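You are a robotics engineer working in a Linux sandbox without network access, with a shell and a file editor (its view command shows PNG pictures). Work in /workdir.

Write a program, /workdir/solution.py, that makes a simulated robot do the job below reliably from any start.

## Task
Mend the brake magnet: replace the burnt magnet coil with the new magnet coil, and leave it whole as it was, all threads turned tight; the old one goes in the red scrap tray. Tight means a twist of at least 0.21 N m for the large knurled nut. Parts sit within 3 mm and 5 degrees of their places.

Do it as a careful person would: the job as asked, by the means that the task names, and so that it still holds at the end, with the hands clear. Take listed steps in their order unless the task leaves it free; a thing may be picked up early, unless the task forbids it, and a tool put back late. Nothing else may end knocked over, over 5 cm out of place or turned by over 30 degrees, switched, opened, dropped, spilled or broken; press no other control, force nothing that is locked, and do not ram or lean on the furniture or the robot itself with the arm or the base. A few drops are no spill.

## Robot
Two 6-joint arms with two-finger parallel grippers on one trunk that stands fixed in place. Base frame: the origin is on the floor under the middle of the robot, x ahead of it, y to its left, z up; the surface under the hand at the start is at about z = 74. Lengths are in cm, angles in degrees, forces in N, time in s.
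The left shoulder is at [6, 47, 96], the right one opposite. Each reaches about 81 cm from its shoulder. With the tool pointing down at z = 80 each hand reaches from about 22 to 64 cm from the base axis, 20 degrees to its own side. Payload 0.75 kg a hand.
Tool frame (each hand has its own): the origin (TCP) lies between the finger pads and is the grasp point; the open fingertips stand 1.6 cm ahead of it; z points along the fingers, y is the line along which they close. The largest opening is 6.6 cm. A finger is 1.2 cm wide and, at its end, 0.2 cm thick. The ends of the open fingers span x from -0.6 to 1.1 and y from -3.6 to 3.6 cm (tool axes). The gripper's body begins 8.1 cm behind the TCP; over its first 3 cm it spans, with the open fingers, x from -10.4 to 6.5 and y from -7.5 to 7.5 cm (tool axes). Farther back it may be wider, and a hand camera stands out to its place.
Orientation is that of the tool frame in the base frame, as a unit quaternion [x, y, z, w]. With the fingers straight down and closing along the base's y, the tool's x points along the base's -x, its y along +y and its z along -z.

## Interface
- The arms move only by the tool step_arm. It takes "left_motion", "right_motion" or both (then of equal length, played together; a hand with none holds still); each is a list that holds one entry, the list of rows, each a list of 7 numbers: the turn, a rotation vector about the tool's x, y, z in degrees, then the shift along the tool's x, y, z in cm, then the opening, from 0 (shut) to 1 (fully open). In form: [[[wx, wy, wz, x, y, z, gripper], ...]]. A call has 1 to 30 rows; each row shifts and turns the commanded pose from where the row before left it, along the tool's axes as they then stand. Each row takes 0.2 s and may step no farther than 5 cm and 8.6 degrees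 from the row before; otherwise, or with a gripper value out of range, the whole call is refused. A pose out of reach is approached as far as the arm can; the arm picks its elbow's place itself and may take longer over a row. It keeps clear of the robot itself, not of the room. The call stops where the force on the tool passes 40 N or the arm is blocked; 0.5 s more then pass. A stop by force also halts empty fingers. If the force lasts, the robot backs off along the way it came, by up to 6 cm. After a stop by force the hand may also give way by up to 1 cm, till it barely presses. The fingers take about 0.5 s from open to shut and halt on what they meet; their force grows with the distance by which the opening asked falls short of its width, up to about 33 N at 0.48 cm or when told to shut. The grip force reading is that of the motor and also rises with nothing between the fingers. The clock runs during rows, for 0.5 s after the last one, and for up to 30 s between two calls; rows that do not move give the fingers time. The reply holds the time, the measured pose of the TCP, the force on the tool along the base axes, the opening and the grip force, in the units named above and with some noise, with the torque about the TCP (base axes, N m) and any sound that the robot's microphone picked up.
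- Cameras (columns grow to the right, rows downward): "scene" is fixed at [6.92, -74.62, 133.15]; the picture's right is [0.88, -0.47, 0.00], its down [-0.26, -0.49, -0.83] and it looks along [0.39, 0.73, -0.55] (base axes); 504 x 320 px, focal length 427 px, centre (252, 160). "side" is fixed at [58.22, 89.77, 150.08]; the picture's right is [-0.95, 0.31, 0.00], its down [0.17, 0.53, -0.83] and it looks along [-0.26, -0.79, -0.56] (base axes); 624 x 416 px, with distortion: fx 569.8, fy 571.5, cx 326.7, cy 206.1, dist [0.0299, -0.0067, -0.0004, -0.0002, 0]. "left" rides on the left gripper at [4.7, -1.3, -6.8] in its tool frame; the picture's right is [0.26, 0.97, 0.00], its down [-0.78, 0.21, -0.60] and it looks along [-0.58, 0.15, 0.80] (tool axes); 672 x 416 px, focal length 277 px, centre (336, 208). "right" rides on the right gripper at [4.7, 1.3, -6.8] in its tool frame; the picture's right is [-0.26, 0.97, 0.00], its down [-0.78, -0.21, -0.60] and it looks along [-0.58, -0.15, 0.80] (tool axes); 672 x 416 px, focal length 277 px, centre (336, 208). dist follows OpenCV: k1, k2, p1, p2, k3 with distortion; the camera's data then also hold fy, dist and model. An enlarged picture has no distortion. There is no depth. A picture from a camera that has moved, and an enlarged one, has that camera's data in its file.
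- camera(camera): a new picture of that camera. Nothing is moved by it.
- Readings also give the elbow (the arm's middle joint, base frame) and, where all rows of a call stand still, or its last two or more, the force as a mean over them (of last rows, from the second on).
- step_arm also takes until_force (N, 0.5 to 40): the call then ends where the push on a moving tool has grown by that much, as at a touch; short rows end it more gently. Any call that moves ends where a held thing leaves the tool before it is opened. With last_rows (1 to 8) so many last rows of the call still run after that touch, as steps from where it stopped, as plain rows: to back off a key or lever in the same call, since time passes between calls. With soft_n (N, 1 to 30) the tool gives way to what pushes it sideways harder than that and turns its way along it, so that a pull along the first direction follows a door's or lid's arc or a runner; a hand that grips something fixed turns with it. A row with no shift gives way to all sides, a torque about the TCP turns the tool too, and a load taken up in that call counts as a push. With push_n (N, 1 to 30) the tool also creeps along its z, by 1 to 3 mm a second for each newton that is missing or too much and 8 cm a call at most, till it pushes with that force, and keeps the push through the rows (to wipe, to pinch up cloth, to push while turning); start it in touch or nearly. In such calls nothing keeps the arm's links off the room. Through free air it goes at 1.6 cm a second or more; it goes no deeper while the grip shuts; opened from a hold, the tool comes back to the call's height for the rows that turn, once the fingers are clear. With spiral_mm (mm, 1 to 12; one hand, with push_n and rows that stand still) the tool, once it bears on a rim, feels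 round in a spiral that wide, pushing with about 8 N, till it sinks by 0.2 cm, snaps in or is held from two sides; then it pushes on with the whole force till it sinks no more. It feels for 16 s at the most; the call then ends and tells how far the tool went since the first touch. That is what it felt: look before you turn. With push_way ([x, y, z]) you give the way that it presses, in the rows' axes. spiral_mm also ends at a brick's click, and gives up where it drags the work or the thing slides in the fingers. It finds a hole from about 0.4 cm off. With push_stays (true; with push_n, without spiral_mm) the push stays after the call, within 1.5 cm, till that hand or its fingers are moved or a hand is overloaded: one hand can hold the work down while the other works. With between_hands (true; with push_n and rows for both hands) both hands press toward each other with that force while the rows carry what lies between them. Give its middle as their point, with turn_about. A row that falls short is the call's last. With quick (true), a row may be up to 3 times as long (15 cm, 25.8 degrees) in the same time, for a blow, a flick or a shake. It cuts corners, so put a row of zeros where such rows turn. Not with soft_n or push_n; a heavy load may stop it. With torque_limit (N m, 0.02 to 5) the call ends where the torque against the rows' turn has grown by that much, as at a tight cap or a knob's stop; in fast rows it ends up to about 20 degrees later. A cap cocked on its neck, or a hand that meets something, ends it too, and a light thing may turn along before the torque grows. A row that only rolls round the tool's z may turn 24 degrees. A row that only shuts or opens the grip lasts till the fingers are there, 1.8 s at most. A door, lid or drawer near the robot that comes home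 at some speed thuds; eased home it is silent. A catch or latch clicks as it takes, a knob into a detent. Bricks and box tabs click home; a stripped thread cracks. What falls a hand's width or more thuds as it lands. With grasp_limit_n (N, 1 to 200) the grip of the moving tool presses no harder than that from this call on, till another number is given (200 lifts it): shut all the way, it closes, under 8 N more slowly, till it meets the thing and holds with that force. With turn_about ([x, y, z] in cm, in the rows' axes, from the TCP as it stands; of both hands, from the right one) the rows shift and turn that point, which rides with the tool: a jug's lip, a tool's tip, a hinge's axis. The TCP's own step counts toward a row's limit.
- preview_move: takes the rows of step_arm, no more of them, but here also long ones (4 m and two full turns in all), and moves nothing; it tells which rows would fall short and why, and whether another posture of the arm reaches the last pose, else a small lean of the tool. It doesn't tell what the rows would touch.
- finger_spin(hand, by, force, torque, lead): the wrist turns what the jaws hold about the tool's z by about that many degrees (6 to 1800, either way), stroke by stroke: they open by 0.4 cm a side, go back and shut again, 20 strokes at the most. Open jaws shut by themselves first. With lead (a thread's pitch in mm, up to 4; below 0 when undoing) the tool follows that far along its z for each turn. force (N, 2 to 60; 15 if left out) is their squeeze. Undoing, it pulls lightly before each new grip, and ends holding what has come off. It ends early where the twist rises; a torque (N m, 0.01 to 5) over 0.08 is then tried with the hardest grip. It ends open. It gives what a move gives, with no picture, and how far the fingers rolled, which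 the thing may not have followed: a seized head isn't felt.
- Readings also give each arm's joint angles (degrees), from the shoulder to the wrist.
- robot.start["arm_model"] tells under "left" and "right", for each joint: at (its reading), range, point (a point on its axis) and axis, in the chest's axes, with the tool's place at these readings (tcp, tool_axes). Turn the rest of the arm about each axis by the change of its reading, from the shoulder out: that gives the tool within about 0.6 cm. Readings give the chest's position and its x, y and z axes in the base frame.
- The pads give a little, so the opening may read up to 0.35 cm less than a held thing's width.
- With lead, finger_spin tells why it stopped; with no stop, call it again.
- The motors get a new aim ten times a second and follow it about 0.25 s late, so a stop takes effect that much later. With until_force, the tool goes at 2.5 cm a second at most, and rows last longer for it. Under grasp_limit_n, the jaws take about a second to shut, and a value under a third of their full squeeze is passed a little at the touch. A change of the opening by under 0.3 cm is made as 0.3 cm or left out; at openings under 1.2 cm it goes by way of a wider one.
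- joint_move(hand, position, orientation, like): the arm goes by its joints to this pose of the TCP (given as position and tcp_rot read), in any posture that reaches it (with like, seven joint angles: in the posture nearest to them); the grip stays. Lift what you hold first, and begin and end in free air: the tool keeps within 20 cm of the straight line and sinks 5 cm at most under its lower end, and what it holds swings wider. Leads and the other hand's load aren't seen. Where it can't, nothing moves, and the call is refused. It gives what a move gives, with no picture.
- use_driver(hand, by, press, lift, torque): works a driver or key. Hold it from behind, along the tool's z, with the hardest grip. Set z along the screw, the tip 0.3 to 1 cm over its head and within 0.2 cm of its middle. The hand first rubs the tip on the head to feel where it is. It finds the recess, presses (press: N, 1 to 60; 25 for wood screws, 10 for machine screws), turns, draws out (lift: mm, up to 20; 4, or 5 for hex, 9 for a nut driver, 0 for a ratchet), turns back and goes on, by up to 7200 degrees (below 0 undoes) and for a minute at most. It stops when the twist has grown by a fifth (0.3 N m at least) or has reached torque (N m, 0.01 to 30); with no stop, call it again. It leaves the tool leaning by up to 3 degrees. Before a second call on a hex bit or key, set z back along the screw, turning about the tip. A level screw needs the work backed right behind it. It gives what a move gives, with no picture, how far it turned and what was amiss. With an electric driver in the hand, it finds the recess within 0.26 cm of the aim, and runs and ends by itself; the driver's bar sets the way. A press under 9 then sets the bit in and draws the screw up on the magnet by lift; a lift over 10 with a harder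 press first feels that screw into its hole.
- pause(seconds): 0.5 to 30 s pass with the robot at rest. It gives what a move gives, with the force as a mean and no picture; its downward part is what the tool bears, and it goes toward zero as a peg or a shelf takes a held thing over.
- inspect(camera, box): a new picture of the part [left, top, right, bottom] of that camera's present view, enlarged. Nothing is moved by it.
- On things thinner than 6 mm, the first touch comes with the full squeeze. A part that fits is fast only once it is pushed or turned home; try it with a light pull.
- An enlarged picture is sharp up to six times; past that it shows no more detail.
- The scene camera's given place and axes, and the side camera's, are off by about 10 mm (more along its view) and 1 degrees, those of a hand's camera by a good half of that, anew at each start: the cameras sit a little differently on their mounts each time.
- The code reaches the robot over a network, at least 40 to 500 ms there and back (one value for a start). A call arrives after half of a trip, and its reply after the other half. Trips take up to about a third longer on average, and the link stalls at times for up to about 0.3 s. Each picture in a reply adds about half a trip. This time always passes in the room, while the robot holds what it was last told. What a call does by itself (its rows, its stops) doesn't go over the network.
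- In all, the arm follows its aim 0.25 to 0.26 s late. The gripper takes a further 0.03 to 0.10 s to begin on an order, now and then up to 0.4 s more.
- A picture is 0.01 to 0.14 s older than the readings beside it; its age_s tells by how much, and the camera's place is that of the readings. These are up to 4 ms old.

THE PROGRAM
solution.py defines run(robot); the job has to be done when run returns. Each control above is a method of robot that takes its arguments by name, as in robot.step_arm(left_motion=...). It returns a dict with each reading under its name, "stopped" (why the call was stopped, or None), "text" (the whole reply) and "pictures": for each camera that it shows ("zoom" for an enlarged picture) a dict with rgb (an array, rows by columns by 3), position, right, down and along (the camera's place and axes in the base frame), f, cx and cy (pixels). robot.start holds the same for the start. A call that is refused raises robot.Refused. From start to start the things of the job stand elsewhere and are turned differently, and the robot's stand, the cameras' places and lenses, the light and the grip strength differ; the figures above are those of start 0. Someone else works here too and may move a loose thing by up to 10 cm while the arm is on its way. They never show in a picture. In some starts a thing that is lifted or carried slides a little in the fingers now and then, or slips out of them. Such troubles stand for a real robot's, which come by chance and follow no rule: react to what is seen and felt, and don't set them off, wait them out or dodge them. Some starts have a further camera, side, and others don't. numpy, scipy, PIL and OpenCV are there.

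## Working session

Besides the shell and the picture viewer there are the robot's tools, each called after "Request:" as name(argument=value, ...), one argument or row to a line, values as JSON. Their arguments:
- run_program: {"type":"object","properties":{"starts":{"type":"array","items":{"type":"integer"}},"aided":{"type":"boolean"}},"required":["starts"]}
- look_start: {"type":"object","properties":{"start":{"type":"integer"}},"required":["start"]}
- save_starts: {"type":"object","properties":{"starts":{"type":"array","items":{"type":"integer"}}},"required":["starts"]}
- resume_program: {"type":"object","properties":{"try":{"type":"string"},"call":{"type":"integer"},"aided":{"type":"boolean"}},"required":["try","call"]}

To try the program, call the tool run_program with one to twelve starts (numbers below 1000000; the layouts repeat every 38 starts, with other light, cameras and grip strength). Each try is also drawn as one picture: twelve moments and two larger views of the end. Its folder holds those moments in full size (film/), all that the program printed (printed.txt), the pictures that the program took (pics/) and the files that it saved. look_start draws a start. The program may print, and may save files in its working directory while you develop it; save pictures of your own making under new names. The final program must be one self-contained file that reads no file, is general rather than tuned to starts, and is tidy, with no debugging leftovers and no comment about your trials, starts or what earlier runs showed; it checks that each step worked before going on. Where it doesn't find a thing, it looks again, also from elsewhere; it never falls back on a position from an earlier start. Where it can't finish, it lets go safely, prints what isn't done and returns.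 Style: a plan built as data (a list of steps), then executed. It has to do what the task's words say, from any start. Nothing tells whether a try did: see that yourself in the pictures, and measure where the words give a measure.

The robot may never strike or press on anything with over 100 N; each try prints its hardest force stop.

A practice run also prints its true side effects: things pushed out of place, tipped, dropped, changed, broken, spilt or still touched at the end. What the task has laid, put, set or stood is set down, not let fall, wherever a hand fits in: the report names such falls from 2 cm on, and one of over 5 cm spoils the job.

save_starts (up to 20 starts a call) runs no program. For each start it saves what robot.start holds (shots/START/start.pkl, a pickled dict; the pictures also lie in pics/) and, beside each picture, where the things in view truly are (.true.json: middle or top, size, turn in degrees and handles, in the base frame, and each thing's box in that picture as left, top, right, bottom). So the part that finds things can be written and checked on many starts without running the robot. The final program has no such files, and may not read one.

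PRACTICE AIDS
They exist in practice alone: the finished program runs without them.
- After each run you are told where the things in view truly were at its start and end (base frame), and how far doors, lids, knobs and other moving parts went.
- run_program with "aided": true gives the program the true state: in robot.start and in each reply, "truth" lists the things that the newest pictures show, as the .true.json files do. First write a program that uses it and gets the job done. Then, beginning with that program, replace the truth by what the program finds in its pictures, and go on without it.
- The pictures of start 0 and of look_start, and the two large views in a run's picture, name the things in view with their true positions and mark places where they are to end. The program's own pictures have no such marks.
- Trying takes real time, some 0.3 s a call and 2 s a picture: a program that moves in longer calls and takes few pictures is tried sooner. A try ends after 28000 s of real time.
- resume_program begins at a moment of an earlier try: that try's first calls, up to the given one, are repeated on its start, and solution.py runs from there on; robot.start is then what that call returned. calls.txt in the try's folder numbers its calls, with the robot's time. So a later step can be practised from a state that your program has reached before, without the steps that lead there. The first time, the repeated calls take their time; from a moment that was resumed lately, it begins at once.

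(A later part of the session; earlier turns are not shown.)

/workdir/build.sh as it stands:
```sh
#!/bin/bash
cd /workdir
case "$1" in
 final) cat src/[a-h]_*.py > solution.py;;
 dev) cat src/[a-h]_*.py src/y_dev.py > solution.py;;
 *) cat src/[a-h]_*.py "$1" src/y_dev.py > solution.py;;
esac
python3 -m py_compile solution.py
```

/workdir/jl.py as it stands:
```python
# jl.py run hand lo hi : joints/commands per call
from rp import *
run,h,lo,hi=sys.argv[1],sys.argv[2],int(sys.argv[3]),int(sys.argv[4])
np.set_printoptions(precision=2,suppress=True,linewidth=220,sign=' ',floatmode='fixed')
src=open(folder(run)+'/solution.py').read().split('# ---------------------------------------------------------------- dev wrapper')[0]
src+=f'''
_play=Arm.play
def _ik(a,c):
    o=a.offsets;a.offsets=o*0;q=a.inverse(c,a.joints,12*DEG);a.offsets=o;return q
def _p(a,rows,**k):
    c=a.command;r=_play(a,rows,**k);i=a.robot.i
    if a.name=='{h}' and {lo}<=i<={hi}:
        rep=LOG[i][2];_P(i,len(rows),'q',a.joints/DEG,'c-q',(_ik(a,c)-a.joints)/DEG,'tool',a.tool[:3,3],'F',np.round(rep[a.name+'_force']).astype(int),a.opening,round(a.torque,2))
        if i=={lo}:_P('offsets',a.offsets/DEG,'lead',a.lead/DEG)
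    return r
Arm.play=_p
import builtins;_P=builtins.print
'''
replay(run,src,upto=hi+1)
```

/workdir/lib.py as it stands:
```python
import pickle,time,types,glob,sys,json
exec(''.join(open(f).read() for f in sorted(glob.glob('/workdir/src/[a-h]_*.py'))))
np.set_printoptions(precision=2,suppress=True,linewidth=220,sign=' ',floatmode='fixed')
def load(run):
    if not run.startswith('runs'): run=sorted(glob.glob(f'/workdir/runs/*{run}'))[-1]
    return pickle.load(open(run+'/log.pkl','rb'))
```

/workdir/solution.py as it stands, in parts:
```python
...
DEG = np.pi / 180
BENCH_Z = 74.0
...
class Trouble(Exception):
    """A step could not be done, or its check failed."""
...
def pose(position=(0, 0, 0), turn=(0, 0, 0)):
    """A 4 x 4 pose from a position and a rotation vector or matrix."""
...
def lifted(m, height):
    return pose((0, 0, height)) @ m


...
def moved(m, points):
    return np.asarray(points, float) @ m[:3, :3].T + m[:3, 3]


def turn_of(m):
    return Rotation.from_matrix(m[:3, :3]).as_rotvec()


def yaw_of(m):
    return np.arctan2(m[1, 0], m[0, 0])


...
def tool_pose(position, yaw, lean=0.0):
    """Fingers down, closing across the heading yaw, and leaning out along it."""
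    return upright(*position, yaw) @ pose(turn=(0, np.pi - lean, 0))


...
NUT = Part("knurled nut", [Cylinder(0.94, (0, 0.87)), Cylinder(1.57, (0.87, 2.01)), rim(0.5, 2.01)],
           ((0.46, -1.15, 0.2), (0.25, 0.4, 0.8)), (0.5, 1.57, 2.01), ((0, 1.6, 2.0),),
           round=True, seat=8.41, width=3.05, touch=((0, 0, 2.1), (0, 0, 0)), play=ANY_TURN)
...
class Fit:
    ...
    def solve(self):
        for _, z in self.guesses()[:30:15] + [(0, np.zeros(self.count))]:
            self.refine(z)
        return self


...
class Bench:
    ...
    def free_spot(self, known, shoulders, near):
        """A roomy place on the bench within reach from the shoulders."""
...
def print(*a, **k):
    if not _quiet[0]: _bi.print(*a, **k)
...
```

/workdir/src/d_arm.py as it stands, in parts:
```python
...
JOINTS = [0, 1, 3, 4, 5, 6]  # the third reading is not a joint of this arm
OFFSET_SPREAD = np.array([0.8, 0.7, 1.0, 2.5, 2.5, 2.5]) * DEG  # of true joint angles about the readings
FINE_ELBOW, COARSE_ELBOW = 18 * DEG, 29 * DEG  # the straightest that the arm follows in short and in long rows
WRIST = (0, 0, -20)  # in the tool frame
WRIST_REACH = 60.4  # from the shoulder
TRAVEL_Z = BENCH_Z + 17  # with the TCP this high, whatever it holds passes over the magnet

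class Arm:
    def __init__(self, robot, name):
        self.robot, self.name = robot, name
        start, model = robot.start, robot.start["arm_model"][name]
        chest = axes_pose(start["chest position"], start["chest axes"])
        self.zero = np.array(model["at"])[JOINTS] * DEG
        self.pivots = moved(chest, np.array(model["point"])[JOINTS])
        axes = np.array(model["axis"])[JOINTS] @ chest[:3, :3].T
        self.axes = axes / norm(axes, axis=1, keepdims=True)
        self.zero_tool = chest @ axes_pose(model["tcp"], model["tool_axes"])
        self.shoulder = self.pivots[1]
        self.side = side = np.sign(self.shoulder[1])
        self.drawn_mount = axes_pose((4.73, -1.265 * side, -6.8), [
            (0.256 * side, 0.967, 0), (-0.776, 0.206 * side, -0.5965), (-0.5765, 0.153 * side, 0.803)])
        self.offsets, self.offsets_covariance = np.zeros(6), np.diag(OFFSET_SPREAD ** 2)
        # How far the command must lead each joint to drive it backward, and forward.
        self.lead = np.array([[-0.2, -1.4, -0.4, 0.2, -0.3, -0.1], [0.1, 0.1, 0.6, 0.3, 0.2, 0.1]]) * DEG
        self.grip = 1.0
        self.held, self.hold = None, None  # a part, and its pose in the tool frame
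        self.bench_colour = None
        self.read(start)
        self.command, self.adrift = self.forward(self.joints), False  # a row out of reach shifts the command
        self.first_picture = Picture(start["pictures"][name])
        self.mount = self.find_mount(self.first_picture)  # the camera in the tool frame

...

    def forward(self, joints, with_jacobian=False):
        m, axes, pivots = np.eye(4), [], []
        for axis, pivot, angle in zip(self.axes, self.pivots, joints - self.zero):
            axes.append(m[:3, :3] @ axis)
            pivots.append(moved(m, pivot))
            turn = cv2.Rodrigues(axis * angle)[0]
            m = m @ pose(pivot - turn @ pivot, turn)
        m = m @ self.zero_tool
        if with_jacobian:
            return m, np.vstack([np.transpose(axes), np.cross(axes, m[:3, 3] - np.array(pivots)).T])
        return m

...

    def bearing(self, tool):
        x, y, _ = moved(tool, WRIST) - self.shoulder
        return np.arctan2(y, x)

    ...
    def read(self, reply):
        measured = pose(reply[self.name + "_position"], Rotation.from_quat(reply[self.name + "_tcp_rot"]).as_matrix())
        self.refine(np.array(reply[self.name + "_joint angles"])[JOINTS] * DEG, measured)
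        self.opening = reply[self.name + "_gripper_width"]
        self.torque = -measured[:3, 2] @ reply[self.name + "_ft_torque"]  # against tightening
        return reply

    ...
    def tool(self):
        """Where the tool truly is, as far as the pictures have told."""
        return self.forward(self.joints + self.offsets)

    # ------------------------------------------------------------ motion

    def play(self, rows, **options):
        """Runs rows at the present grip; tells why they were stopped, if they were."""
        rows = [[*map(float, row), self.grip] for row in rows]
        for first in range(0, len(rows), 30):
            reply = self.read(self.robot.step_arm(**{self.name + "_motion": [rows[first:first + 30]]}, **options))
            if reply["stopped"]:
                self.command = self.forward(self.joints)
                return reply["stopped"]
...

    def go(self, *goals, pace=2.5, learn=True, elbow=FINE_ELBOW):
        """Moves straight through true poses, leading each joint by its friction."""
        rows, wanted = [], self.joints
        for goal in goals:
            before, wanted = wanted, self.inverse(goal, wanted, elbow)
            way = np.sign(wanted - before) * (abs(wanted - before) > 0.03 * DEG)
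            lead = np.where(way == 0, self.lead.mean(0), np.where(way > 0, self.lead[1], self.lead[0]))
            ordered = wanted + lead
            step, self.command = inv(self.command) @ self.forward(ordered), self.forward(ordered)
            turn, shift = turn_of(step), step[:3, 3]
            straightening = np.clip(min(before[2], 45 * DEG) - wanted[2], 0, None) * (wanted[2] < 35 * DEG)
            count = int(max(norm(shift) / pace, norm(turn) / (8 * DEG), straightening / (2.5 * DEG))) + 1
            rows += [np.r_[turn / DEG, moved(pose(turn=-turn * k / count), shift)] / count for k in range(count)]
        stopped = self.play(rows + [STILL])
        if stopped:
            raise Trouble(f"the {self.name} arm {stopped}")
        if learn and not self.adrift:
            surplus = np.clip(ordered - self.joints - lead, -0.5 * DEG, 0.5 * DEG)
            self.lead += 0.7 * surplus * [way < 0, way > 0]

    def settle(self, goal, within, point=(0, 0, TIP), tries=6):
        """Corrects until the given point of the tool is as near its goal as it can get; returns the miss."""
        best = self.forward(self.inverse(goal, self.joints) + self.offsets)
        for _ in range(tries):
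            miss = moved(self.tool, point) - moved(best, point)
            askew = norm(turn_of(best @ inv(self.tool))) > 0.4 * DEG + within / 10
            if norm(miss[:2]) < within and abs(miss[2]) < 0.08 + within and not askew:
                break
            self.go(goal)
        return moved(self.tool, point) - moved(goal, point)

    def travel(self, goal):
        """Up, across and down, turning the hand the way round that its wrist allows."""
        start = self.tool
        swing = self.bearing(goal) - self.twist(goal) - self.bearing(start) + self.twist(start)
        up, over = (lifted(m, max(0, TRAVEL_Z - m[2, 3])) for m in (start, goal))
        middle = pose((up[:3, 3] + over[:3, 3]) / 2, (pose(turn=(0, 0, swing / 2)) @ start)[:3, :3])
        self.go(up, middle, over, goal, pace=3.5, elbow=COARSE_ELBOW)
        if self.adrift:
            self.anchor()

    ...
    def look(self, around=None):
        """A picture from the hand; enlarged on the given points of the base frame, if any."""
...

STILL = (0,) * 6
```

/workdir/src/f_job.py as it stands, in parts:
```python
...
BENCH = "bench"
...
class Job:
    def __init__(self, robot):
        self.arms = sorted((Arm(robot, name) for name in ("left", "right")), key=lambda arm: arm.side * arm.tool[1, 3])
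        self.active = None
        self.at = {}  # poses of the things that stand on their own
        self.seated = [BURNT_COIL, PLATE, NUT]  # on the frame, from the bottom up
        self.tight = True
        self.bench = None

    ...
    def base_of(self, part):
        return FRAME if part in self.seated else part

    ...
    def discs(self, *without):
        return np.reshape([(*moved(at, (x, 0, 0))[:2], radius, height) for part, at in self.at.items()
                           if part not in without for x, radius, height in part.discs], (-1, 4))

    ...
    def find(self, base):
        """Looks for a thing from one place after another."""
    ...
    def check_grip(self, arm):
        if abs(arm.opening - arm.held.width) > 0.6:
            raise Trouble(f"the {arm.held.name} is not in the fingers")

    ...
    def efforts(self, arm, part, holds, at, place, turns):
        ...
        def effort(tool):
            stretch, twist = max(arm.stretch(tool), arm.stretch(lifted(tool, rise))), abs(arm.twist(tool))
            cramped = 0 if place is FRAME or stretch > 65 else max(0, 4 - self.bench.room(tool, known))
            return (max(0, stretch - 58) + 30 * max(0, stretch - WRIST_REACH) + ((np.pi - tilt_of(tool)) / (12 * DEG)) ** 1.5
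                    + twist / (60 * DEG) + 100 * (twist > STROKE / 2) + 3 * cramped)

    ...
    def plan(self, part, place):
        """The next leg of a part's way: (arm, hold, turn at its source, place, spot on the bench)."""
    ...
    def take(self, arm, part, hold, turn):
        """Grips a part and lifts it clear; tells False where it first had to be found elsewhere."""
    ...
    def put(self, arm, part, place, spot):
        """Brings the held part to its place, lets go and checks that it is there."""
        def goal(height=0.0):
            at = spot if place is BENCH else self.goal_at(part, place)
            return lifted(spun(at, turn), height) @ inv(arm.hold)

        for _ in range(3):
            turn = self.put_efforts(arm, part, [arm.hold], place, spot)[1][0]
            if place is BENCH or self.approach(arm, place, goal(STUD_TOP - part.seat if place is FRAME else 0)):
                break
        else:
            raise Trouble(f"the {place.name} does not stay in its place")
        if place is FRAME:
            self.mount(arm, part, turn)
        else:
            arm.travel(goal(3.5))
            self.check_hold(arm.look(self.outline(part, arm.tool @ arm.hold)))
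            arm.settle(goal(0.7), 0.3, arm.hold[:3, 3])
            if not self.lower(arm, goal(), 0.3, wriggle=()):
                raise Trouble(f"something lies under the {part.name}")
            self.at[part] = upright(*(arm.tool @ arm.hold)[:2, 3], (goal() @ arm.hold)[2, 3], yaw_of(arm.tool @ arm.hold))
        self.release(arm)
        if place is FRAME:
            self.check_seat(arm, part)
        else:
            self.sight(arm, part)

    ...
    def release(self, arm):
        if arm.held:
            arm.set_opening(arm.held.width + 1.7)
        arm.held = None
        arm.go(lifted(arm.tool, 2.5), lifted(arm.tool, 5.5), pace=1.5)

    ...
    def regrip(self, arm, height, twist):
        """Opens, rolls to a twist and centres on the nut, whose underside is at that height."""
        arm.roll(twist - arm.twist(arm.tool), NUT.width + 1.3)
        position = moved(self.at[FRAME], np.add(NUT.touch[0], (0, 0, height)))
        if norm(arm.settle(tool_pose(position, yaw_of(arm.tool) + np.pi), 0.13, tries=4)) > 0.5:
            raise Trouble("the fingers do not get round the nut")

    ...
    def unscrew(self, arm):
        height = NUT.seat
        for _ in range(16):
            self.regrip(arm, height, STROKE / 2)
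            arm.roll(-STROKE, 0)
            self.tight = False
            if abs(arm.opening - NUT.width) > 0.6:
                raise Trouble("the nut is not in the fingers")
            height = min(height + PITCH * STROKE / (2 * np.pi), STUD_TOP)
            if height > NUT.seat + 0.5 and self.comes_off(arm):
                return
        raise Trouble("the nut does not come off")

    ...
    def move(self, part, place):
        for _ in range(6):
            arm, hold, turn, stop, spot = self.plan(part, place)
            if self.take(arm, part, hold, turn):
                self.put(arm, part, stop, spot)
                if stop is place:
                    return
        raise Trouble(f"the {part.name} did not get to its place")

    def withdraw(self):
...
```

```bash
cd /workdir && python3 - <<'EOF'
import re
p='src/d_arm.py'; s=open(p).read()
s=s.replace('''FINE_ELBOW, COARSE_ELBOW = 18 * DEG, 29 * DEG  # the straightest that the arm follows in short and in long rows
WRIST = (0, 0, -20)  # in the tool frame
WRIST_REACH = 60.4  # from the shoulder
''','''LEAST_ELBOW = 29 * DEG  # a straighter arm follows its rows badly
WRIST = (0, 0, -20)  # in the tool frame
EASY_REACH, FULL_REACH = 58, 60  # from the shoulder to the wrist
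STILL = (0,) * 6
''')
s=s.replace('''

STILL = (0,) * 6

''','\n\n')
a=s.index('    def forward(self'); b=s.index('    def bearing(')
s=s[:a]+'''    def chain(self, joints):
        """The tool's pose, and the joints' axes and pivots."""
        m, axes, pivots = np.eye(4), [], []
        for axis, pivot, angle in zip(self.axes, self.pivots, joints - self.zero):
            axes.append(m[:3, :3] @ axis)
            pivots.append(moved(m, pivot))
            turn = cv2.Rodrigues(axis * angle)[0]
            m = m @ pose(pivot - turn @ pivot, turn)
        return m @ self.zero_tool, np.array(axes), np.array(pivots)

    def forward(self, joints):
        return self.chain(joints)[0]

    def shortfall(self, goal, joints, lever, point=(0, 0, 0)):
        """The way left to a goal and its Jacobian, a turn counting as a shift at the end of a lever."""
        m, axes, pivots = self.chain(joints)
        return (np.r_[lever * turn_of(goal @ inv(m)), moved(goal, point) - moved(m, point)],
                np.c_[lever * axes, np.cross(axes, moved(m, point) - pivots)].T)

    def inverse(self, goal, joints):
        """The readings at which the tool is truly at the goal; beyond reach it leans out to it."""
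        joints = joints.copy()
        for _ in range(60):
            error, jacobian = self.shortfall(goal, joints + self.offsets, 4, self.point)
            step = np.linalg.solve(jacobian.T @ jacobian + 0.05 * np.eye(6), jacobian.T @ error)
            if joints[2] <= LEAST_ELBOW and joints[2] + step[2] < LEAST_ELBOW:
                step = np.linalg.lstsq(jacobian * (1, 1, 0, 1, 1, 1), error, rcond=1e-4)[0]
            joints += step * min(1, 0.3 / (abs(step).max() + 1e-12))
            joints[2] = max(joints[2], LEAST_ELBOW)
            if abs(step).max() < 1e-5:
                break
        return joints

'''+s[b:]
s=s.replace('''        return self.forward(self.joints + self.offsets)

''','''        return self.forward(self.joints + self.offsets)

    @property
    def point(self):
        """The point of the tool that is steered: the underside of what it holds, else between the pads."""
        return self.hold[:3, 3] if self.held else (0, 0, 1)

    def grips(self, part):
        return self.grip == 0 and abs(self.opening - part.width) < 0.6

''')
s=s.replace('def go(self, *goals, pace=2.5, learn=True, elbow=FINE_ELBOW):','def go(self, *goals, pace=2.5, learn=True):')
s=s.replace('self.inverse(goal, wanted, elbow)','self.inverse(goal, wanted)')
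s=s.replace('pace=3.5, elbow=COARSE_ELBOW)','pace=3.5)')
a=s.index('    def settle('); b=s.index('    def travel(')
s=s[:a]+'''    def settle(self, goal, within, tries=6):
        """Corrects until the tool is as near its goal as it can get; returns the miss."""
        best = self.forward(self.inverse(goal, self.joints) + self.offsets)
        for _ in range(tries):
            miss = moved(self.tool, self.point) - moved(best, self.point)
            askew = norm(turn_of(best @ inv(self.tool))) > 0.5 * DEG + within / 10
            if norm(miss[:2]) < within and abs(miss[2]) < 0.1 + within and not askew:
                break
            self.go(goal)
        return moved(self.tool, self.point) - moved(goal, self.point)

'''+s[b:]
open(p,'w').write(s)

p='src/f_job.py'; s=open(p).read()
s=s.replace(', arm.hold[:3, 3])',')')
s=s.replace('max(0, stretch - 58) + 30 * max(0, stretch - WRIST_REACH)','2 * max(0, stretch - EASY_REACH) + 30 * max(0, stretch - FULL_REACH)')
s=s.replace('''        if abs(arm.opening - arm.held.width) > 0.6:
            raise Trouble(f"the {arm.held.name}''','''        if not arm.grips(arm.held):
            raise Trouble(f"the {arm.held.name}''')
s=s.replace('''        if norm(arm.settle(tool_pose(position, yaw_of(arm.tool) + np.pi), 0.13, tries=4)) > 0.5:
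''','''        miss = arm.settle(tool_pose(position, yaw_of(arm.tool) + np.pi), 0.15)
        if norm(miss[:2]) > 0.4 or miss[2] > 0.7:
''')
s=s.replace('''            self.tight = False
            if abs(arm.opening - NUT.width) > 0.6:
''','''            if not arm.grips(NUT):
''')
s=s.replace('''        self.tight = True
        self.bench''','''        self.bench''').replace('''                self.tight = True
''','')
s=s.replace('''        for _ in range(6):
            arm, hold, turn, stop, spot = self.plan(part, place)
            if self.take(arm, part, hold, turn):
                self.put(arm, part, stop, spot)
                if stop is place:
                    return
        raise Trouble(f"the {part.name} did not get to its place")
''','''        troubled = False
        for _ in range(10):
            try:
                if troubled:
                    self.recover(part)
                troubled = False
                arm, hold, turn, stop, spot = self.plan(part, place)
                if self.take(arm, part, hold, turn):
                    self.put(arm, part, stop, spot)
                    if stop is place:
                        return
            except Trouble as trouble:
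                print(f"Trying again, because {trouble}")
                troubled = True
        raise Trouble(f"the {part.name} did not get to its place")

    def recover(self, part):
        """Sets the part down if it is still in the fingers; else lets go and finds it anew."""
        arm = self.active
        if arm.held and arm.grips(part):
            self.put(arm, part, BENCH, self.bench.free_spot(self.discs(), [arm.shoulder], arm.tool[:2, 3]))
            return
        self.release(arm)
        arm.travel(lifted(arm.tool, max(0, BENCH_Z + 24 - arm.tool[2, 3])))
        view = arm.look()
        if not self.spot([view], self.base_of(part)):
            self.find(self.base_of(part))
''')
open(p,'w').write(s)
EOF
grep -n "FINE_ELBOW\|COARSE\|WRIST_REACH\|with_jacobian\|forward(.*True" src/*.py *.py | grep -v solution.py; sed -i 's/a.inverse(c,a.joints,12\*DEG)/a.inverse(c,a.joints)/' jl.py; ./build.sh dev
```

```text
t13.py:10:        m,J=a.forward(a.joints,True);tau=J[:3].T@rep[h+'_ft_torque']+J[3:].T@rep[h+'_force']/100
```

Request:
run_program(
  starts=[35,3],
  aided=true,
)

```text
start 35: the program ran to its end; ended at 104 s after 42 calls; force stops 9, the hardest at 40 N; side effects: none; picture: runs/017_start35/film.png
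truly, at the start (base frame, cm): brake magnet frame middle [47.1, -4.1, 78.7], turned -128.0 degrees; new magnet coil middle [53.6, -32.0, 76.5], turned -70.0 degrees; yoke plate middle [48.3, -5.1, 81.8], turned -128.0 degrees; large knurled nut middle [47.1, -4.1, 83.4], turned -128.0 degrees; burnt magnet coil middle [47.1, -4.1, 78.7], turned -128.0 degrees; scrap top [49.5, 17.0, 74.4], turned -90.0 degrees; red scrap tray middle [49.5, 17.0, 75.5], turned -90.0 degrees; leaflet middle [70.3, -20.3, 87.3], turned -94.0 degrees
truly, at the end (base frame, cm): brake magnet frame middle [47.0, -4.1, 78.7], turned -128.0 degrees; new magnet coil middle [53.6, -32.0, 76.5], turned -70.0 degrees; yoke plate middle [48.3, -5.1, 81.8], turned -128.0 degrees; large knurled nut middle [47.0, -4.1, 84.0], turned -20.0 degrees; burnt magnet coil middle [47.1, -4.1, 78.7], turned -129.0 degrees; scrap top [49.5, 17.0, 74.4], turned -90.0 degrees; red scrap tray middle [49.5, 17.0, 75.5], turned -90.0 degrees; leaflet middle [70.3, -20.3, 87.3], turned -94.0 degrees
s now the measured one ['stops so far: 5, the hardest at 40 N']
Trying again, because the right arm stopped in row 3 (right hand): the force on the tool passed its limit at 40 N (the readings are from after the stop); the commanded pose is now the measured one
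   [38 step_arm t=98.1] stopped in row 5 (right hand): the force on the tool passed its limit at 40 N (the readings are from after the stop); the commanded pose is now the measured one ['stops so far: 6, the hardest at 40 N']
Trying again, because the right arm stopped in row 5 (right hand): the force on the tool passed its limit at 40 N (the readings are from after the stop); the commanded pose is now the measured one
   [39 step_arm t=99.3] stopped in row 3 (right hand): the force on the tool passed its limit at 40 N (the readings are from after the stop); the commanded pose is now the measured one ['stops so far: 7, the hardest at 40 N']
Trying again, because the right arm stopped in row 3 (right hand): the force on the tool passed its limit at 40 N (the readings are from after the stop); the commanded pose is now the measured one
   [40 step_arm t=100.9] stopped in row 4 (right hand): the force on the tool passed its limit at 40 N (the readings are from after the stop); the commanded pose is now the measured one ['stops so far: 8, the hardest at 40 N']
Trying again, because the right arm stopped in row 4 (right hand): the force on the tool passed its limit at 40 N (the readings are from after the stop); the commanded pose is now the measured one
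   [41 step_arm t=102.3] stopped in row 4 (right hand): the force on the tool passed its limit at 40 N (the readings are from after the stop); the commanded pose is now the measured one ['stops so far: 9, the hardest at 40 N']
Trying again, because the right arm stopped in row 4 (right hand): the force on the tool passed its limit at 40 N (the readings are from after the stop); the commanded pose is now the measured one
   [42 step_arm t=104.2] stopped in row 4 (right hand): the held thing left the tool; the commanded pose is now the measured one ['stops so far: 9, the hardest at 40 N']
Trying again, because the right arm stopped in row 4 (right hand): the held thing left the tool; the commanded pose is now the measured one
Stopped, because the knurled nut did not get to its place. Not done: take off the nut; take off the yoke plate; put the burnt coil in the scrap tray; fit the new coil; refit the yoke plate; screw the nut on tight; take the hands clear

start 3: the program ran to its end; ended at 424 s after 234 calls; force stops 0; side effects: none; picture: runs/017_start3/film.png
truly, at the start (base frame, cm): brake magnet frame middle [37.0, -9.5, 78.7], turned -83.0 degrees; new magnet coil middle [43.4, -26.6, 76.5], turned -94.0 degrees; yoke plate middle [38.5, -9.3, 81.8], turned -83.0 degrees; large knurled nut middle [37.0, -9.5, 83.4], turned -83.0 degrees; burnt magnet coil middle [37.0, -9.5, 78.7], turned -83.0 degrees; scrap top [39.5, 17.0, 74.4], turned -90.0 degrees; red scrap tray middle [39.5, 17.0, 75.5], turned -90.0 degrees; leaflet middle [58.8, -7.5, 87.3], turned -89.0 degrees
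truly, at the end (base frame, cm): brake magnet frame middle [36.9, -9.5, 78.7], turned -82.0 degrees; new magnet coil middle [36.9, -9.5, 78.7], turned -76.0 degrees; yoke plate middle [38.3, -9.4, 81.8], turned -82.0 degrees; large knurled nut middle [36.9, -9.5, 83.4], turned -169.0 degrees; burnt magnet coil middle [39.5, 17.0, 76.9], turned 8.0 degrees; scrap top [39.5, 17.0, 74.4], turned -90.0 degrees; red scrap tray middle [39.5, 17.0, 75.5], turned -90.0 degrees
 -87.0 0
138@262 confirm yoke plate r 1 m0.77/0.77/194 [ 41.78 -40.21] 1.0 T[43.2, -40.0, 74.5] -87.0 0
150@278 check_hold m0.89/0.89/175 [ 1.31 -0.01  1.93] [ 0.09 -0.01 -0.05] [ 0.16 -0.21 -0.15] rel [-1.54 -0.22 13.35] tilt 0.8 yaw -0.2 T[36.9, -9.7, 87.9] -83.0 1
150@278 confirm magnet frame r 1 m0.78/0.78/232 [37.03 -9.78] 5.7 T[37.0, -9.6, 78.7] -83.0 0
155@283 check_hold m0.79/0.79/175 [ 1.31 -0.    1.93] [ 0.    0.01  0.  ] [-0.08  0.39 -0.03] rel [-0.16  0.01 10.3 ] tilt 0.7 yaw -0.5 T[38.3, -9.5, 84.8] -83.0 1
155@283 confirm magnet frame r 1 m0.68/0.68/217 [37.09 -9.56] 5.6 T[37.0, -9.6, 78.7] -83.0 0
161@290 settle 0.05 miss [ 0.12 -0.03  0.11]
162@292 lower True to 9.15 rel [ 0.01 -0.08  9.  ] tilt 0.2 yaw -0.0
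163@293 lower True to 8.27 rel [ 0.04 -0.08  8.14] tilt 0.2 yaw -0.2
164@294 lower True to 7.38 rel [ 0.08 -0.08  7.33] tilt 0.1 yaw -0.0
167@297 confirm magnet frame r 1 m0.61/0.61/514 [37.14 -9.67] 5.7 T[37.0, -9.6, 78.7] -83.0 0
167@297 check_seat m0.72/0.72/190 [-0.08 -0.    0.07] [-0.46  0.21 -0.09] T[38.4, -9.4, 81.8] -83.0 0
Done: refit the yoke plate
167@297 plan ===== knurled nut > magnet frame right lean 0 turn 0 
169@301 confirm knurled nut r 1 m0.73/0.73/107 [ 32.95 -34.09] 29.9 T[32.7, -33.9, 75.0] 35.0 0
171@303 confirm knurled nut r 1 m0.69/0.69/106 [ 32.9  -34.07] 29.9 T[32.7, -33.9, 75.0] 35.0 0
179@314 check_hold m0.93/0.93/74 [-0.05  0.    2.17] [ 0.05  0.   -0.07] [-0.07 -1.28 -0.  ] rel [-1.04 -1.44 12.89] tilt 0.7 yaw 45.3 T[36.1, -11.1, 87.9] 56.0 1
179@314 confirm magnet frame r 1 m0.71/0.71/493 [37.06 -9.74] 5.4 T[37.0, -9.6, 78.7] -83.0 0
185@322 check_hold m0.78/0.78/74 [ 0.02  0.01  2.17] [-0.07  0.01  0.01] [ 0.06  3.25 -0.  ] rel [  0.01   0.15  10.49] tilt 3.6 yaw -160.7 T[36.8, -9.6, 85.5] -150.0 2
185@322 confirm magnet frame r 1 m0.70/0.70/325 [36.94 -9.91] 5.8 T[37.0, -9.6, 78.7] -83.0 0
188@325 settle 0.05 miss [ 0.04 -0.   -0.  ]
191@331 comes_off False z 85.44
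   [218 step_arm t=401.0] stopped in row 5 (right hand): the torque grew by the amount asked; the commanded pose is now the measured one []
twist 0.0008728898817224821
twist 0.08056379219464674
twist 0.19999488509444593
twist 0.15948412511747403
twist 0.2690621261711431
twist 0.3680361557524745
233@417 confirm magnet frame r 1 m0.59/0.59/521 [36.78 -9.9 ] 6.3 T[36.9, -9.5, 78.7] -82.0 0
233@417 check_seat m0.72/0.72/105 [ 0.05  0.04  0.18] [ 0.44  1.01  0.  ] T[36.9, -9.5, 83.4] -169.0 0
Done: screw the nut on tight
Done: take the hands clear
```

```bash
cd /workdir; cut -c1-220 runs/017_start35/printed.txt | sed -n 8,22p; python3 jl.py 017_start35 right 16 34; sed -n 8,60p runs/017_start3/printed.txt | cut -c1-200
```

```text
Done: look over the bench
11@25 plan ===== knurled nut > bench right lean 0 turn 90 [ 45. -20.]
13@40 confirm magnet frame r 1 m0.74/0.74/611 [47.08 -3.64] -37.6 T[47.1, -4.1, 78.7] -128.0 0
15@41 confirm magnet frame r 1 m0.62/0.62/567 [47.12 -3.63] -38.1 T[47.1, -4.1, 78.7] -128.0 0
28@78 comes_off False z 84.85
31@87 comes_off True z 85.66
   [33 step_arm t=90.8] stopped in row 2 (right hand): the force on the tool passed its limit at 40 N (the readings are from after the stop); the commanded pose is now the measured one ['stops so far: 1, the hardest at 4
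33@91 !! settle the right arm stopped in row 2 (right hand): the force on the tool passed its limit at 40 N (the readings are from after the stop); the commanded pose is now the measured one
Trying again, because the right arm stopped in row 2 (right hand): the force on the tool passed its limit at 40 N (the readings are from after the stop); the commanded pose is now the measured one
   [34 step_arm t=92.1] stopped in row 3 (right hand): the force on the tool passed its limit at 40 N (the readings are from after the stop); the commanded pose is now the measured one ['stops so far: 2, the hardest at 4
Trying again, because the right arm stopped in row 3 (right hand): the force on the tool passed its limit at 40 N (the readings are from after the stop); the commanded pose is now the measured one
   [35 step_arm t=93.5] stopped in row 4 (right hand): the force on the tool passed its limit at 40 N (the readings are from after the stop); the commanded pose is now the measured one ['stops so far: 3, the hardest at 4
Trying again, because the right arm stopped in row 4 (right hand): the force on the tool passed its limit at 40 N (the readings are from after the stop); the commanded pose is now the measured one
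   [36 step_arm t=94.8] stopped in row 4 (right hand): the force on the tool passed its limit at 40 N (the readings are from after the stop); the commanded pose is now the measured one ['stops so far: 4, the hardest at 4
Trying again, because the right arm stopped in row 4 (right hand): the force on the tool passed its limit at 40 N (the readings are from after the stop); the commanded pose is now the measured one
16 10 q [ 46.83  60.41  27.26  -2.05  91.07 153.13] c-q [ 0.06 -1.72  2.53 -0.02 -1.57  0.03] tool [47.01 -3.51 86.95] F [-7 -7 -1] 4.29 0.01
offsets [-0.18  0.68 -1.44  2.19  0.08  2.14] lead [[-0.20 -1.40 -0.40 -0.12 -1.00 -0.10]
 [ 0.10 -0.60  0.95  0.30  0.20  0.21]]
17 3 q [ 46.60  62.05  28.24  -1.98  88.87 153.00] c-q [-0.09 -0.77  1.71 -0.31 -1.11 -0.09] tool [47.27 -3.55 84.74] F [-10 -10   0] 4.29 -0.01
18 2 q [ 46.59  62.05  28.35  -1.96  88.88 152.98] c-q [ 0.23 -1.56  1.95 -0.46 -1.20  0.08] tool [47.25 -3.59 84.68] F [-8 -8 -2] 4.29 -0.03
19 2 q [ 46.69  61.96  28.77  -2.31  88.63 153.10] c-q [ 0.21 -1.58  1.88 -0.25 -1.03 -0.04] tool [47.23 -3.62 84.56] F [ 2  2 -1] 4.29 0.01
20 16 q [  46.84   62.12   28.18   -2.25   89.25 -156.15] c-q [ 0.07 -1.73  2.44 -0.35 -1.64 -0.78] tool [47.06 -3.53 84.69] F [-6 -5  0] 3.11 -0.04
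21 16 q [ 46.85  62.02  28.64  -2.37  88.87 151.79] c-q [ 0.05 -1.65  2.01 -0.19 -1.27  0.24] tool [47.08 -3.56 84.55] F [ 2  3  0] 4.33 0.0
22 16 q [  46.83   62.10   28.30   -2.25   89.21 -157.33] c-q [ 0.08 -1.71  2.32 -0.35 -1.59 -0.63] tool [47.06 -3.55 84.66] F [ 2  4  0] 3.0 -0.04
23 16 q [ 46.82  62.10  27.78  -2.30  89.41 151.89] c-q [ 0.09 -1.73  2.87 -0.26 -1.81  0.30] tool [47.16 -3.50 84.92] F [ 6  7  0] 4.37 0.01
24 2 q [ 46.70  62.04  28.38  -1.88  89.25 151.94] c-q [-0.11 -1.96  2.43  0.01 -1.41 -0.26] tool [47.04 -3.58 84.68] F [ 10  10   0] 4.37 -0.0
25 16 q [  46.65   61.64   29.11   -1.68   88.81 -157.49] c-q [-0.06 -1.55  1.67 -0.22 -0.96 -0.82] tool [47.01 -3.58 84.70] F [ 12  14   3] 3.11 -0.03
26 16 q [ 46.65  61.53  29.33  -1.78  88.70 151.74] c-q [-0.06 -1.46  1.48 -0.09 -0.86  0.25] tool [47.03 -3.62 84.70] F [ 3  4 -1] 4.29 -0.01
27 16 q [  46.64   62.11   27.91   -1.62   89.61 -157.42] c-q [-0.05 -2.02  2.87 -0.29 -1.76 -0.59] tool [47.03 -3.54 84.85] F [ 0  0  0] 3.0 -0.04
28 2 q [  46.64   61.93   28.25   -1.61   89.44 -157.41] c-q [ 0.05 -2.89  2.91 -0.11 -1.51 -0.00] tool [47.01 -3.56 84.85] F [16 16 -1] 3.0 -0.02
29 16 q [ 46.63  61.13  29.27  -1.58  89.06 152.60] c-q [ 0.05 -2.10  1.93 -0.10 -1.14  0.22] tool [46.98 -3.61 85.16] F [ 10  10   0] 4.4 0.03
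30 16 q [  46.59   61.13   29.05   -1.47   89.17 -156.41] c-q [ 0.10 -2.09  2.11 -0.25 -1.23 -0.77] tool [47.00 -3.58 85.27] F [-5 -5 -3] 3.11 -0.06
31 2 q [  46.73   61.50   27.56   -1.63   90.81 -156.56] c-q [-0.10 -3.07  1.44  0.07 -1.32  0.16] tool [46.84 -3.62 85.66] F [-14 -15 -21] 3.0 0.04
32 7 q [  46.70   61.83   26.44   -1.66   92.69 -156.50] c-q [ 0.07 -5.11  3.44 -0.07 -1.49 -0.05] tool [46.63 -3.90 85.91] F [  0   0 -22] 3.0 0.01
33 2 q [  46.72   60.86   28.74   -1.61   90.06 -156.55] c-q [ 0.06 -4.15  2.42  0.08 -0.37 -0.20] tool [46.83 -3.64 85.71] F [ 12  12   6] 3.0 0.0
34 29 q [  46.76   59.57   31.18   -1.69   88.40 -156.32] c-q [-12.85 -25.22  61.87  -0.59 -34.96 157.82] tool [46.79 -3.64 85.76] F [ 5  5 -4] 3.0 -0.04
11@24 plan ===== knurled nut > bench right lean 0 turn 45 [ 33. -34.]
13@40 confirm magnet frame r 1 m0.71/0.71/782 [37.01 -9.48] 4.9 T[37.0, -9.5, 78.7] -83.0 0
15@42 confirm magnet frame r 1 m0.68/0.68/626 [36.97 -9.49] 4.8 T[37.0, -9.5, 78.7] -83.0 0
28@80 comes_off False z 84.90
32@90 comes_off False z 85.17
36@101 comes_off False z 85.30
40@111 comes_off False z 85.23
44@121 comes_off True z 86.01
47@129 check_hold m0.60/0.60/74 [ 0.08  0.01  2.05] [-0.08  0.01  0.05] [ 0.03  1.37 -0.  ] rel [ -6.22 -23.96   3.59] tilt 1.3 yaw 24.7 T[32.7, -33.9, 78.5] 35.0 1
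49@132 lower True to 0.00 rel [ -6.04 -23.99  -0.03] tilt 0.1 yaw 25.1
52@135 confirm knurled nut r 1 m0.66/0.66/106 [ 32.86 -33.88] 29.9 T[32.7, -33.9, 75.0] 35.0 0
Done: take off the nut
52@135 plan ===== yoke plate > bench right lean 0 turn 0 [ 42. -40.]
54@139 confirm magnet frame r 1 m0.81/0.81/593 [36.84 -9.43] 5.0 T[37.0, -9.6, 78.7] -83.0 0
56@141 confirm magnet frame r 1 m0.74/0.74/475 [36.92 -9.41] 5.0 T[37.0, -9.6, 78.7] -83.0 0
64@154 check_hold m0.75/0.75/173 [ 1.22 -0.    1.83] [ 0.18 -0.    0.05] [ 0.33  0.13  0.12] rel [  2.41 -30.68   3.56] tilt 0.9 yaw -5.4 T[43.3, -39.8, 78.0] -88.0 1
68@159 lower True to 0.00 rel [  2.42 -30.9    0.08] tilt 0.3 yaw -4.8
71@162 confirm yoke plate r 1 m0.76/0.76/190 [ 41.85 -39.97] 0.2 T[43.2, -40.0, 74.5] -87.0 0
Done: take off the yoke plate
71@162 plan ===== burnt coil > bench right lean 7 turn 25 [ 37.   3.]
73@167 confirm magnet frame r 1 m0.62/0.62/562 [37.04 -9.5 ] 4.9 T[37.0, -9.6, 78.7] -83.0 0
75@170 confirm magnet frame r 1 m0.58/0.58/506 [37.07 -9.5 ] 5.0 T[37.0, -9.6, 78.7] -83.0 0
83@182 check_hold m0.48/0.48/203 [ 0.31  0.    4.32] [ 0.22  0.   -0.02] [-0.02 -3.68 -0.  ] rel [  1.11  12.5    2.66] tilt 3.1 yaw 85.1 T[37.0, 3.0, 79.1] -22.0 2
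85@185 lower True to 0.00 rel [ 1.24 12.44 -0.01] tilt 0.2 yaw 84.9
88@188 confirm burnt coil r 1 m0.58/0.58/226 [ 37.1   3. ] 89.8 T[36.9, 3.0, 76.5] -22.0 0
88@188 plan ===== burnt coil > scrap tray left lean 0 turn 180 
91@197 confirm burnt coil l 1 m0.78/0.78/216 [ 37.76   3.05] 89.8 T[36.9, 3.0, 76.5] -22.0 0
93@199 confirm burnt coil l 1 m0.52/0.52/219 [ 37.78   3.08] 89.8 T[36.9, 3.0, 76.5] -22.0 0
100@209 check_hold m0.63/0.63/195 [-0.18 -0.02  4.43] [ 0.18 -0.02 -0.13] [ 0.14 -1.72  0.  ] rel [  4.74  26.94  10.22] tilt 1.6 yaw -65.7 T[38.5, 17.8, 86.6] 8.0 0
100@209 confirm scrap tray l 1 m0.90/0.90/128 [ 40.43  16.94] -0.9 T[39.5, 17.0, 75.5] -90.0 0
102@212 check_hold m0.59/0.59/195 [-0.18 -0.03  4.43] [ 0.   -0.01  0.  ] [-0.06 -0.    0.  ] rel [  5.52  26.     3.97] tilt 0.6 yaw -65.9 T[39.4, 16.9, 80.5] 8.0 2
104@215 lower True to 0.40 rel [  5.7   26.     0.36] tilt 0.3 yaw -66.1
107@218 confirm burnt coil l 1 m0.68/0.68/194 [ 40.51  16.95] -61.1 T[39.5, 17.0, 76.9] 8.0 0
Done: put the burnt coil in the scrap tray
107@218 plan ===== new coil > magnet frame right lean 14 turn 15 
110@225 confirm new coil r 1 m0.66/0.66/243 [ 43.44 -26.72] -0.0 T[43.4, -26.6, 76.5] -94.0 0
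112@227 confirm new coil r 1 m0.51/0.51/243 [ 43.52 -26.74] -0.0 T[43.4, -26.6, 76.5] -94.0 0
118@236 check_hold m0.55/0.55/202 [ 1.13  0.01  4.21] [-0.08  0.01 -0.05] [ 0.03  1.13 -0.  ] rel [-1.84 -0.83 12.9 ] tilt 1.4 yaw 25.5 T[35.4, -10.3, 89.4] -78.0 1
118@236 confirm magnet frame r 1 m0.87/0.87/130 [37.01 -9.7 ] 5.3 T[37.0, -9.6, 78.7] -83.0 0
121@239 check_hold m0.53/0.53/200 [ 1.17 -0.02  4.15] [-0.06 -0.03  0.04] [-0.26  0.42  0.  ] rel [-0.07 -0.17 10.6 ] tilt 0.4 yaw 25.1 T[37.0, -9.7, 87.0] -78.0 1
121@239 confirm magnet frame r 1 m0.78/0.78/145 [37.02 -9.66] 5.4 T[37.0, -9.6, 78.7] -83.0 0
126@245 settle 0.05 miss [ 0.03  0.03 -0.14]
127@246 lower True to 9.15 rel [ 0.03  0.11  9.04] tilt 0.2 yaw 25.3
128@248 lower True to 7.41 rel [-0.04  0.07  7.31] tilt 0.2 yaw 25.3
129@249 lower True to 5.67 rel [ 0.09 -0.08  5.42] tilt 0.0 yaw 25.0
130@250 lower True to 3.94 rel [ 0.08 -0.    3.72] tilt 0.2 yaw 24.9
131@252 lower True to 2.20 rel [ 0.16  0.    2.28] tilt 0.0 yaw 24.8
134@255 confirm magnet frame r 1 m0.48/0.48/479 [37.01 -9.68] 5.4 T[37.0, -9.6, 78.7] -83.0 0
134@255 check_seat m0.67/0.67/230 [ 0.08  0.07  0.07] [ 0.21 -0.03  0.  ] T[37.0, -9.5, 78.7] -77.0 0
Done: fit the new coil
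134@255 plan ===== yoke plate > magnet frame right lean 0 turn 0 
136@259 confirm yoke plate r 1 m0.82/0.82/230 [ 41.81 -40.24] 1.1 T[43.2, -40.0, 74.5] -87.0 0
138@262 confirm yoke plate r 1 m0.77/0.77/194 [ 41.78 -40.21] 1.0 T[43.2, -40.0, 74.5] -87.0 0
```

View /workdir/runs/017_start3/film.png

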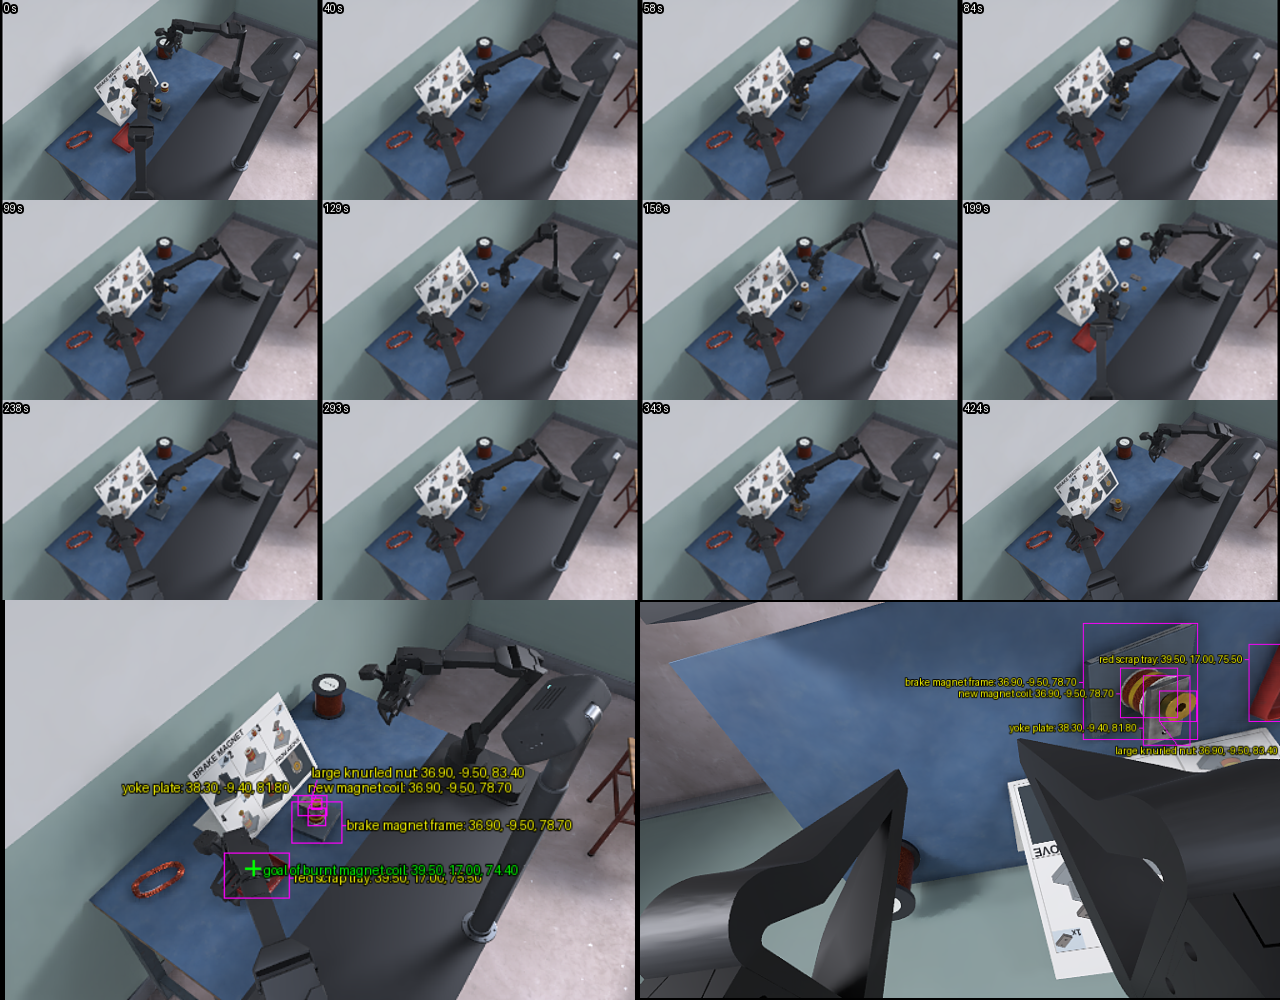

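```bash
cd /workdir && python3 jl.py 017_start35 right 1 16; python3 - <<'EOF'
from lib import *
log=load('017_start35')
class R: start=log[0][2]
a=Arm(R,'right')
for i in (0,12,14,16,20,21,31):
    r=log[i][2]; m=a.forward(np.array(r['right_joint angles'])[JOINTS]*DEG)
    print(i,m[:3,3]-r['right_position'], r['right_joint angles'])
print(log[12][2]['text'][:900])
EOF
```

```text
3 9 q [ 31.75 -21.83 111.42   0.48  89.64  31.93] c-q [-0.05 -0.03  0.18 -0.20  0.06 -0.23] tool [ 26.88 -33.89 106.31] F [ 4  3  2] 6.59 -0.03
8 11 q [56.67 19.53 58.35 -2.25 99.95 56.30] c-q [-0.01  0.24 -0.01  0.00 -0.28 -0.10] tool [ 31.79  -9.22 108.65] F [-5 -7 -6] 6.59 0.01
10 11 q [46.52 47.77 35.62 -1.68 97.15 -1.90] c-q [ 0.02 -0.95  2.17 -0.20 -1.37 -0.36] tool [44.68 -6.46 95.79] F [-12 -13  -4] 6.59 0.03
12 7 q [46.80 58.41 27.13 -1.76 92.95 -8.39] c-q [ 0.05 -0.48  1.97 -0.18 -1.24 -0.00] tool [46.77 -3.75 89.38] F [-2 -3  2] 6.59 0.02
14 2 q [46.79 60.18 26.31 -1.83 92.13 -8.28] c-q [ 0.10 -1.40  3.29 -0.26 -2.45  0.26] tool [46.95 -3.54 87.73] F [-8 -9  1] 4.81 -0.01
16 10 q [ 46.83  60.41  27.26  -2.05  91.07 153.13] c-q [ 0.06 -1.72  2.53 -0.02 -1.57  0.03] tool [47.01 -3.51 86.95] F [-7 -7 -1] 4.29 0.01
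0 [ 0.02 -0.00  0.05] [50.8, 10.1, 0.0, 80.4, 0.0, 90.2, 50.5]
12 [-0.02  0.01  0.03] [46.8, 58.4, 0.0, 27.1, -1.7, 93.0, -8.4]
14 [-0.01  0.02 -0.02] [46.8, 60.2, 0.0, 26.3, -1.8, 92.1, -8.3]
16 [ 0.02  0.00  0.04] [46.8, 60.4, 0.0, 27.2, -2.0, 91.1, 153.1]
20 [ 0.05 -0.03  0.01] [46.8, 62.1, 0.0, 28.2, -2.3, 89.2, -156.2]
21 [ 0.08 -0.02  0.05] [46.8, 62.0, 0.0, 28.6, -2.4, 88.8, 151.8]
31 [ 0.03  0.00  0.03] [46.7, 61.5, 0.0, 27.5, -1.6, 90.8, -156.6]
time: 39.7
left_position: [26.85, 34.17, 106.03]
left_tcp_rot: [-0.002, 1.0, -0.009, 0.003]
left_force: [2.0, -0.2, -0.1]
left_ft_torque: [0.03, -0.05, 0.03]
left_gripper_width: 6.59
left_gripper_force: 0.1
left_joint angles: [31.1, -22.2, 0.0, 112.3, 0.6, 89.1, 31.3]
left_elbow: [1.0, 50.01, 126.02]
right_position: [46.92, -4.33, 89.02]
right_tcp_rot: [-0.462, 0.887, -0.01, 0.018]
right_force: [-2.1, -2.9, 1.9]
right_ft_torque: [-0.24, 0.13, 0.01]
right_gripper_width: 6.59
right_gripper_force: 0.0
right_joint angles: [46.8, 58.4, 0.0, 27.1, -1.7, 93.0, -8.4]
right_elbow: [25.62, -26.11, 106.6]
right joints allow a turn about the tool's z of: [180.0, -160.0]
chest position: [0.01, 0.0, 96.01]
chest axes: [[1.0, 0.0, 0.0], [0.0, 1.0, 0.0], [0.0, 0.0, 1.0]]
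```

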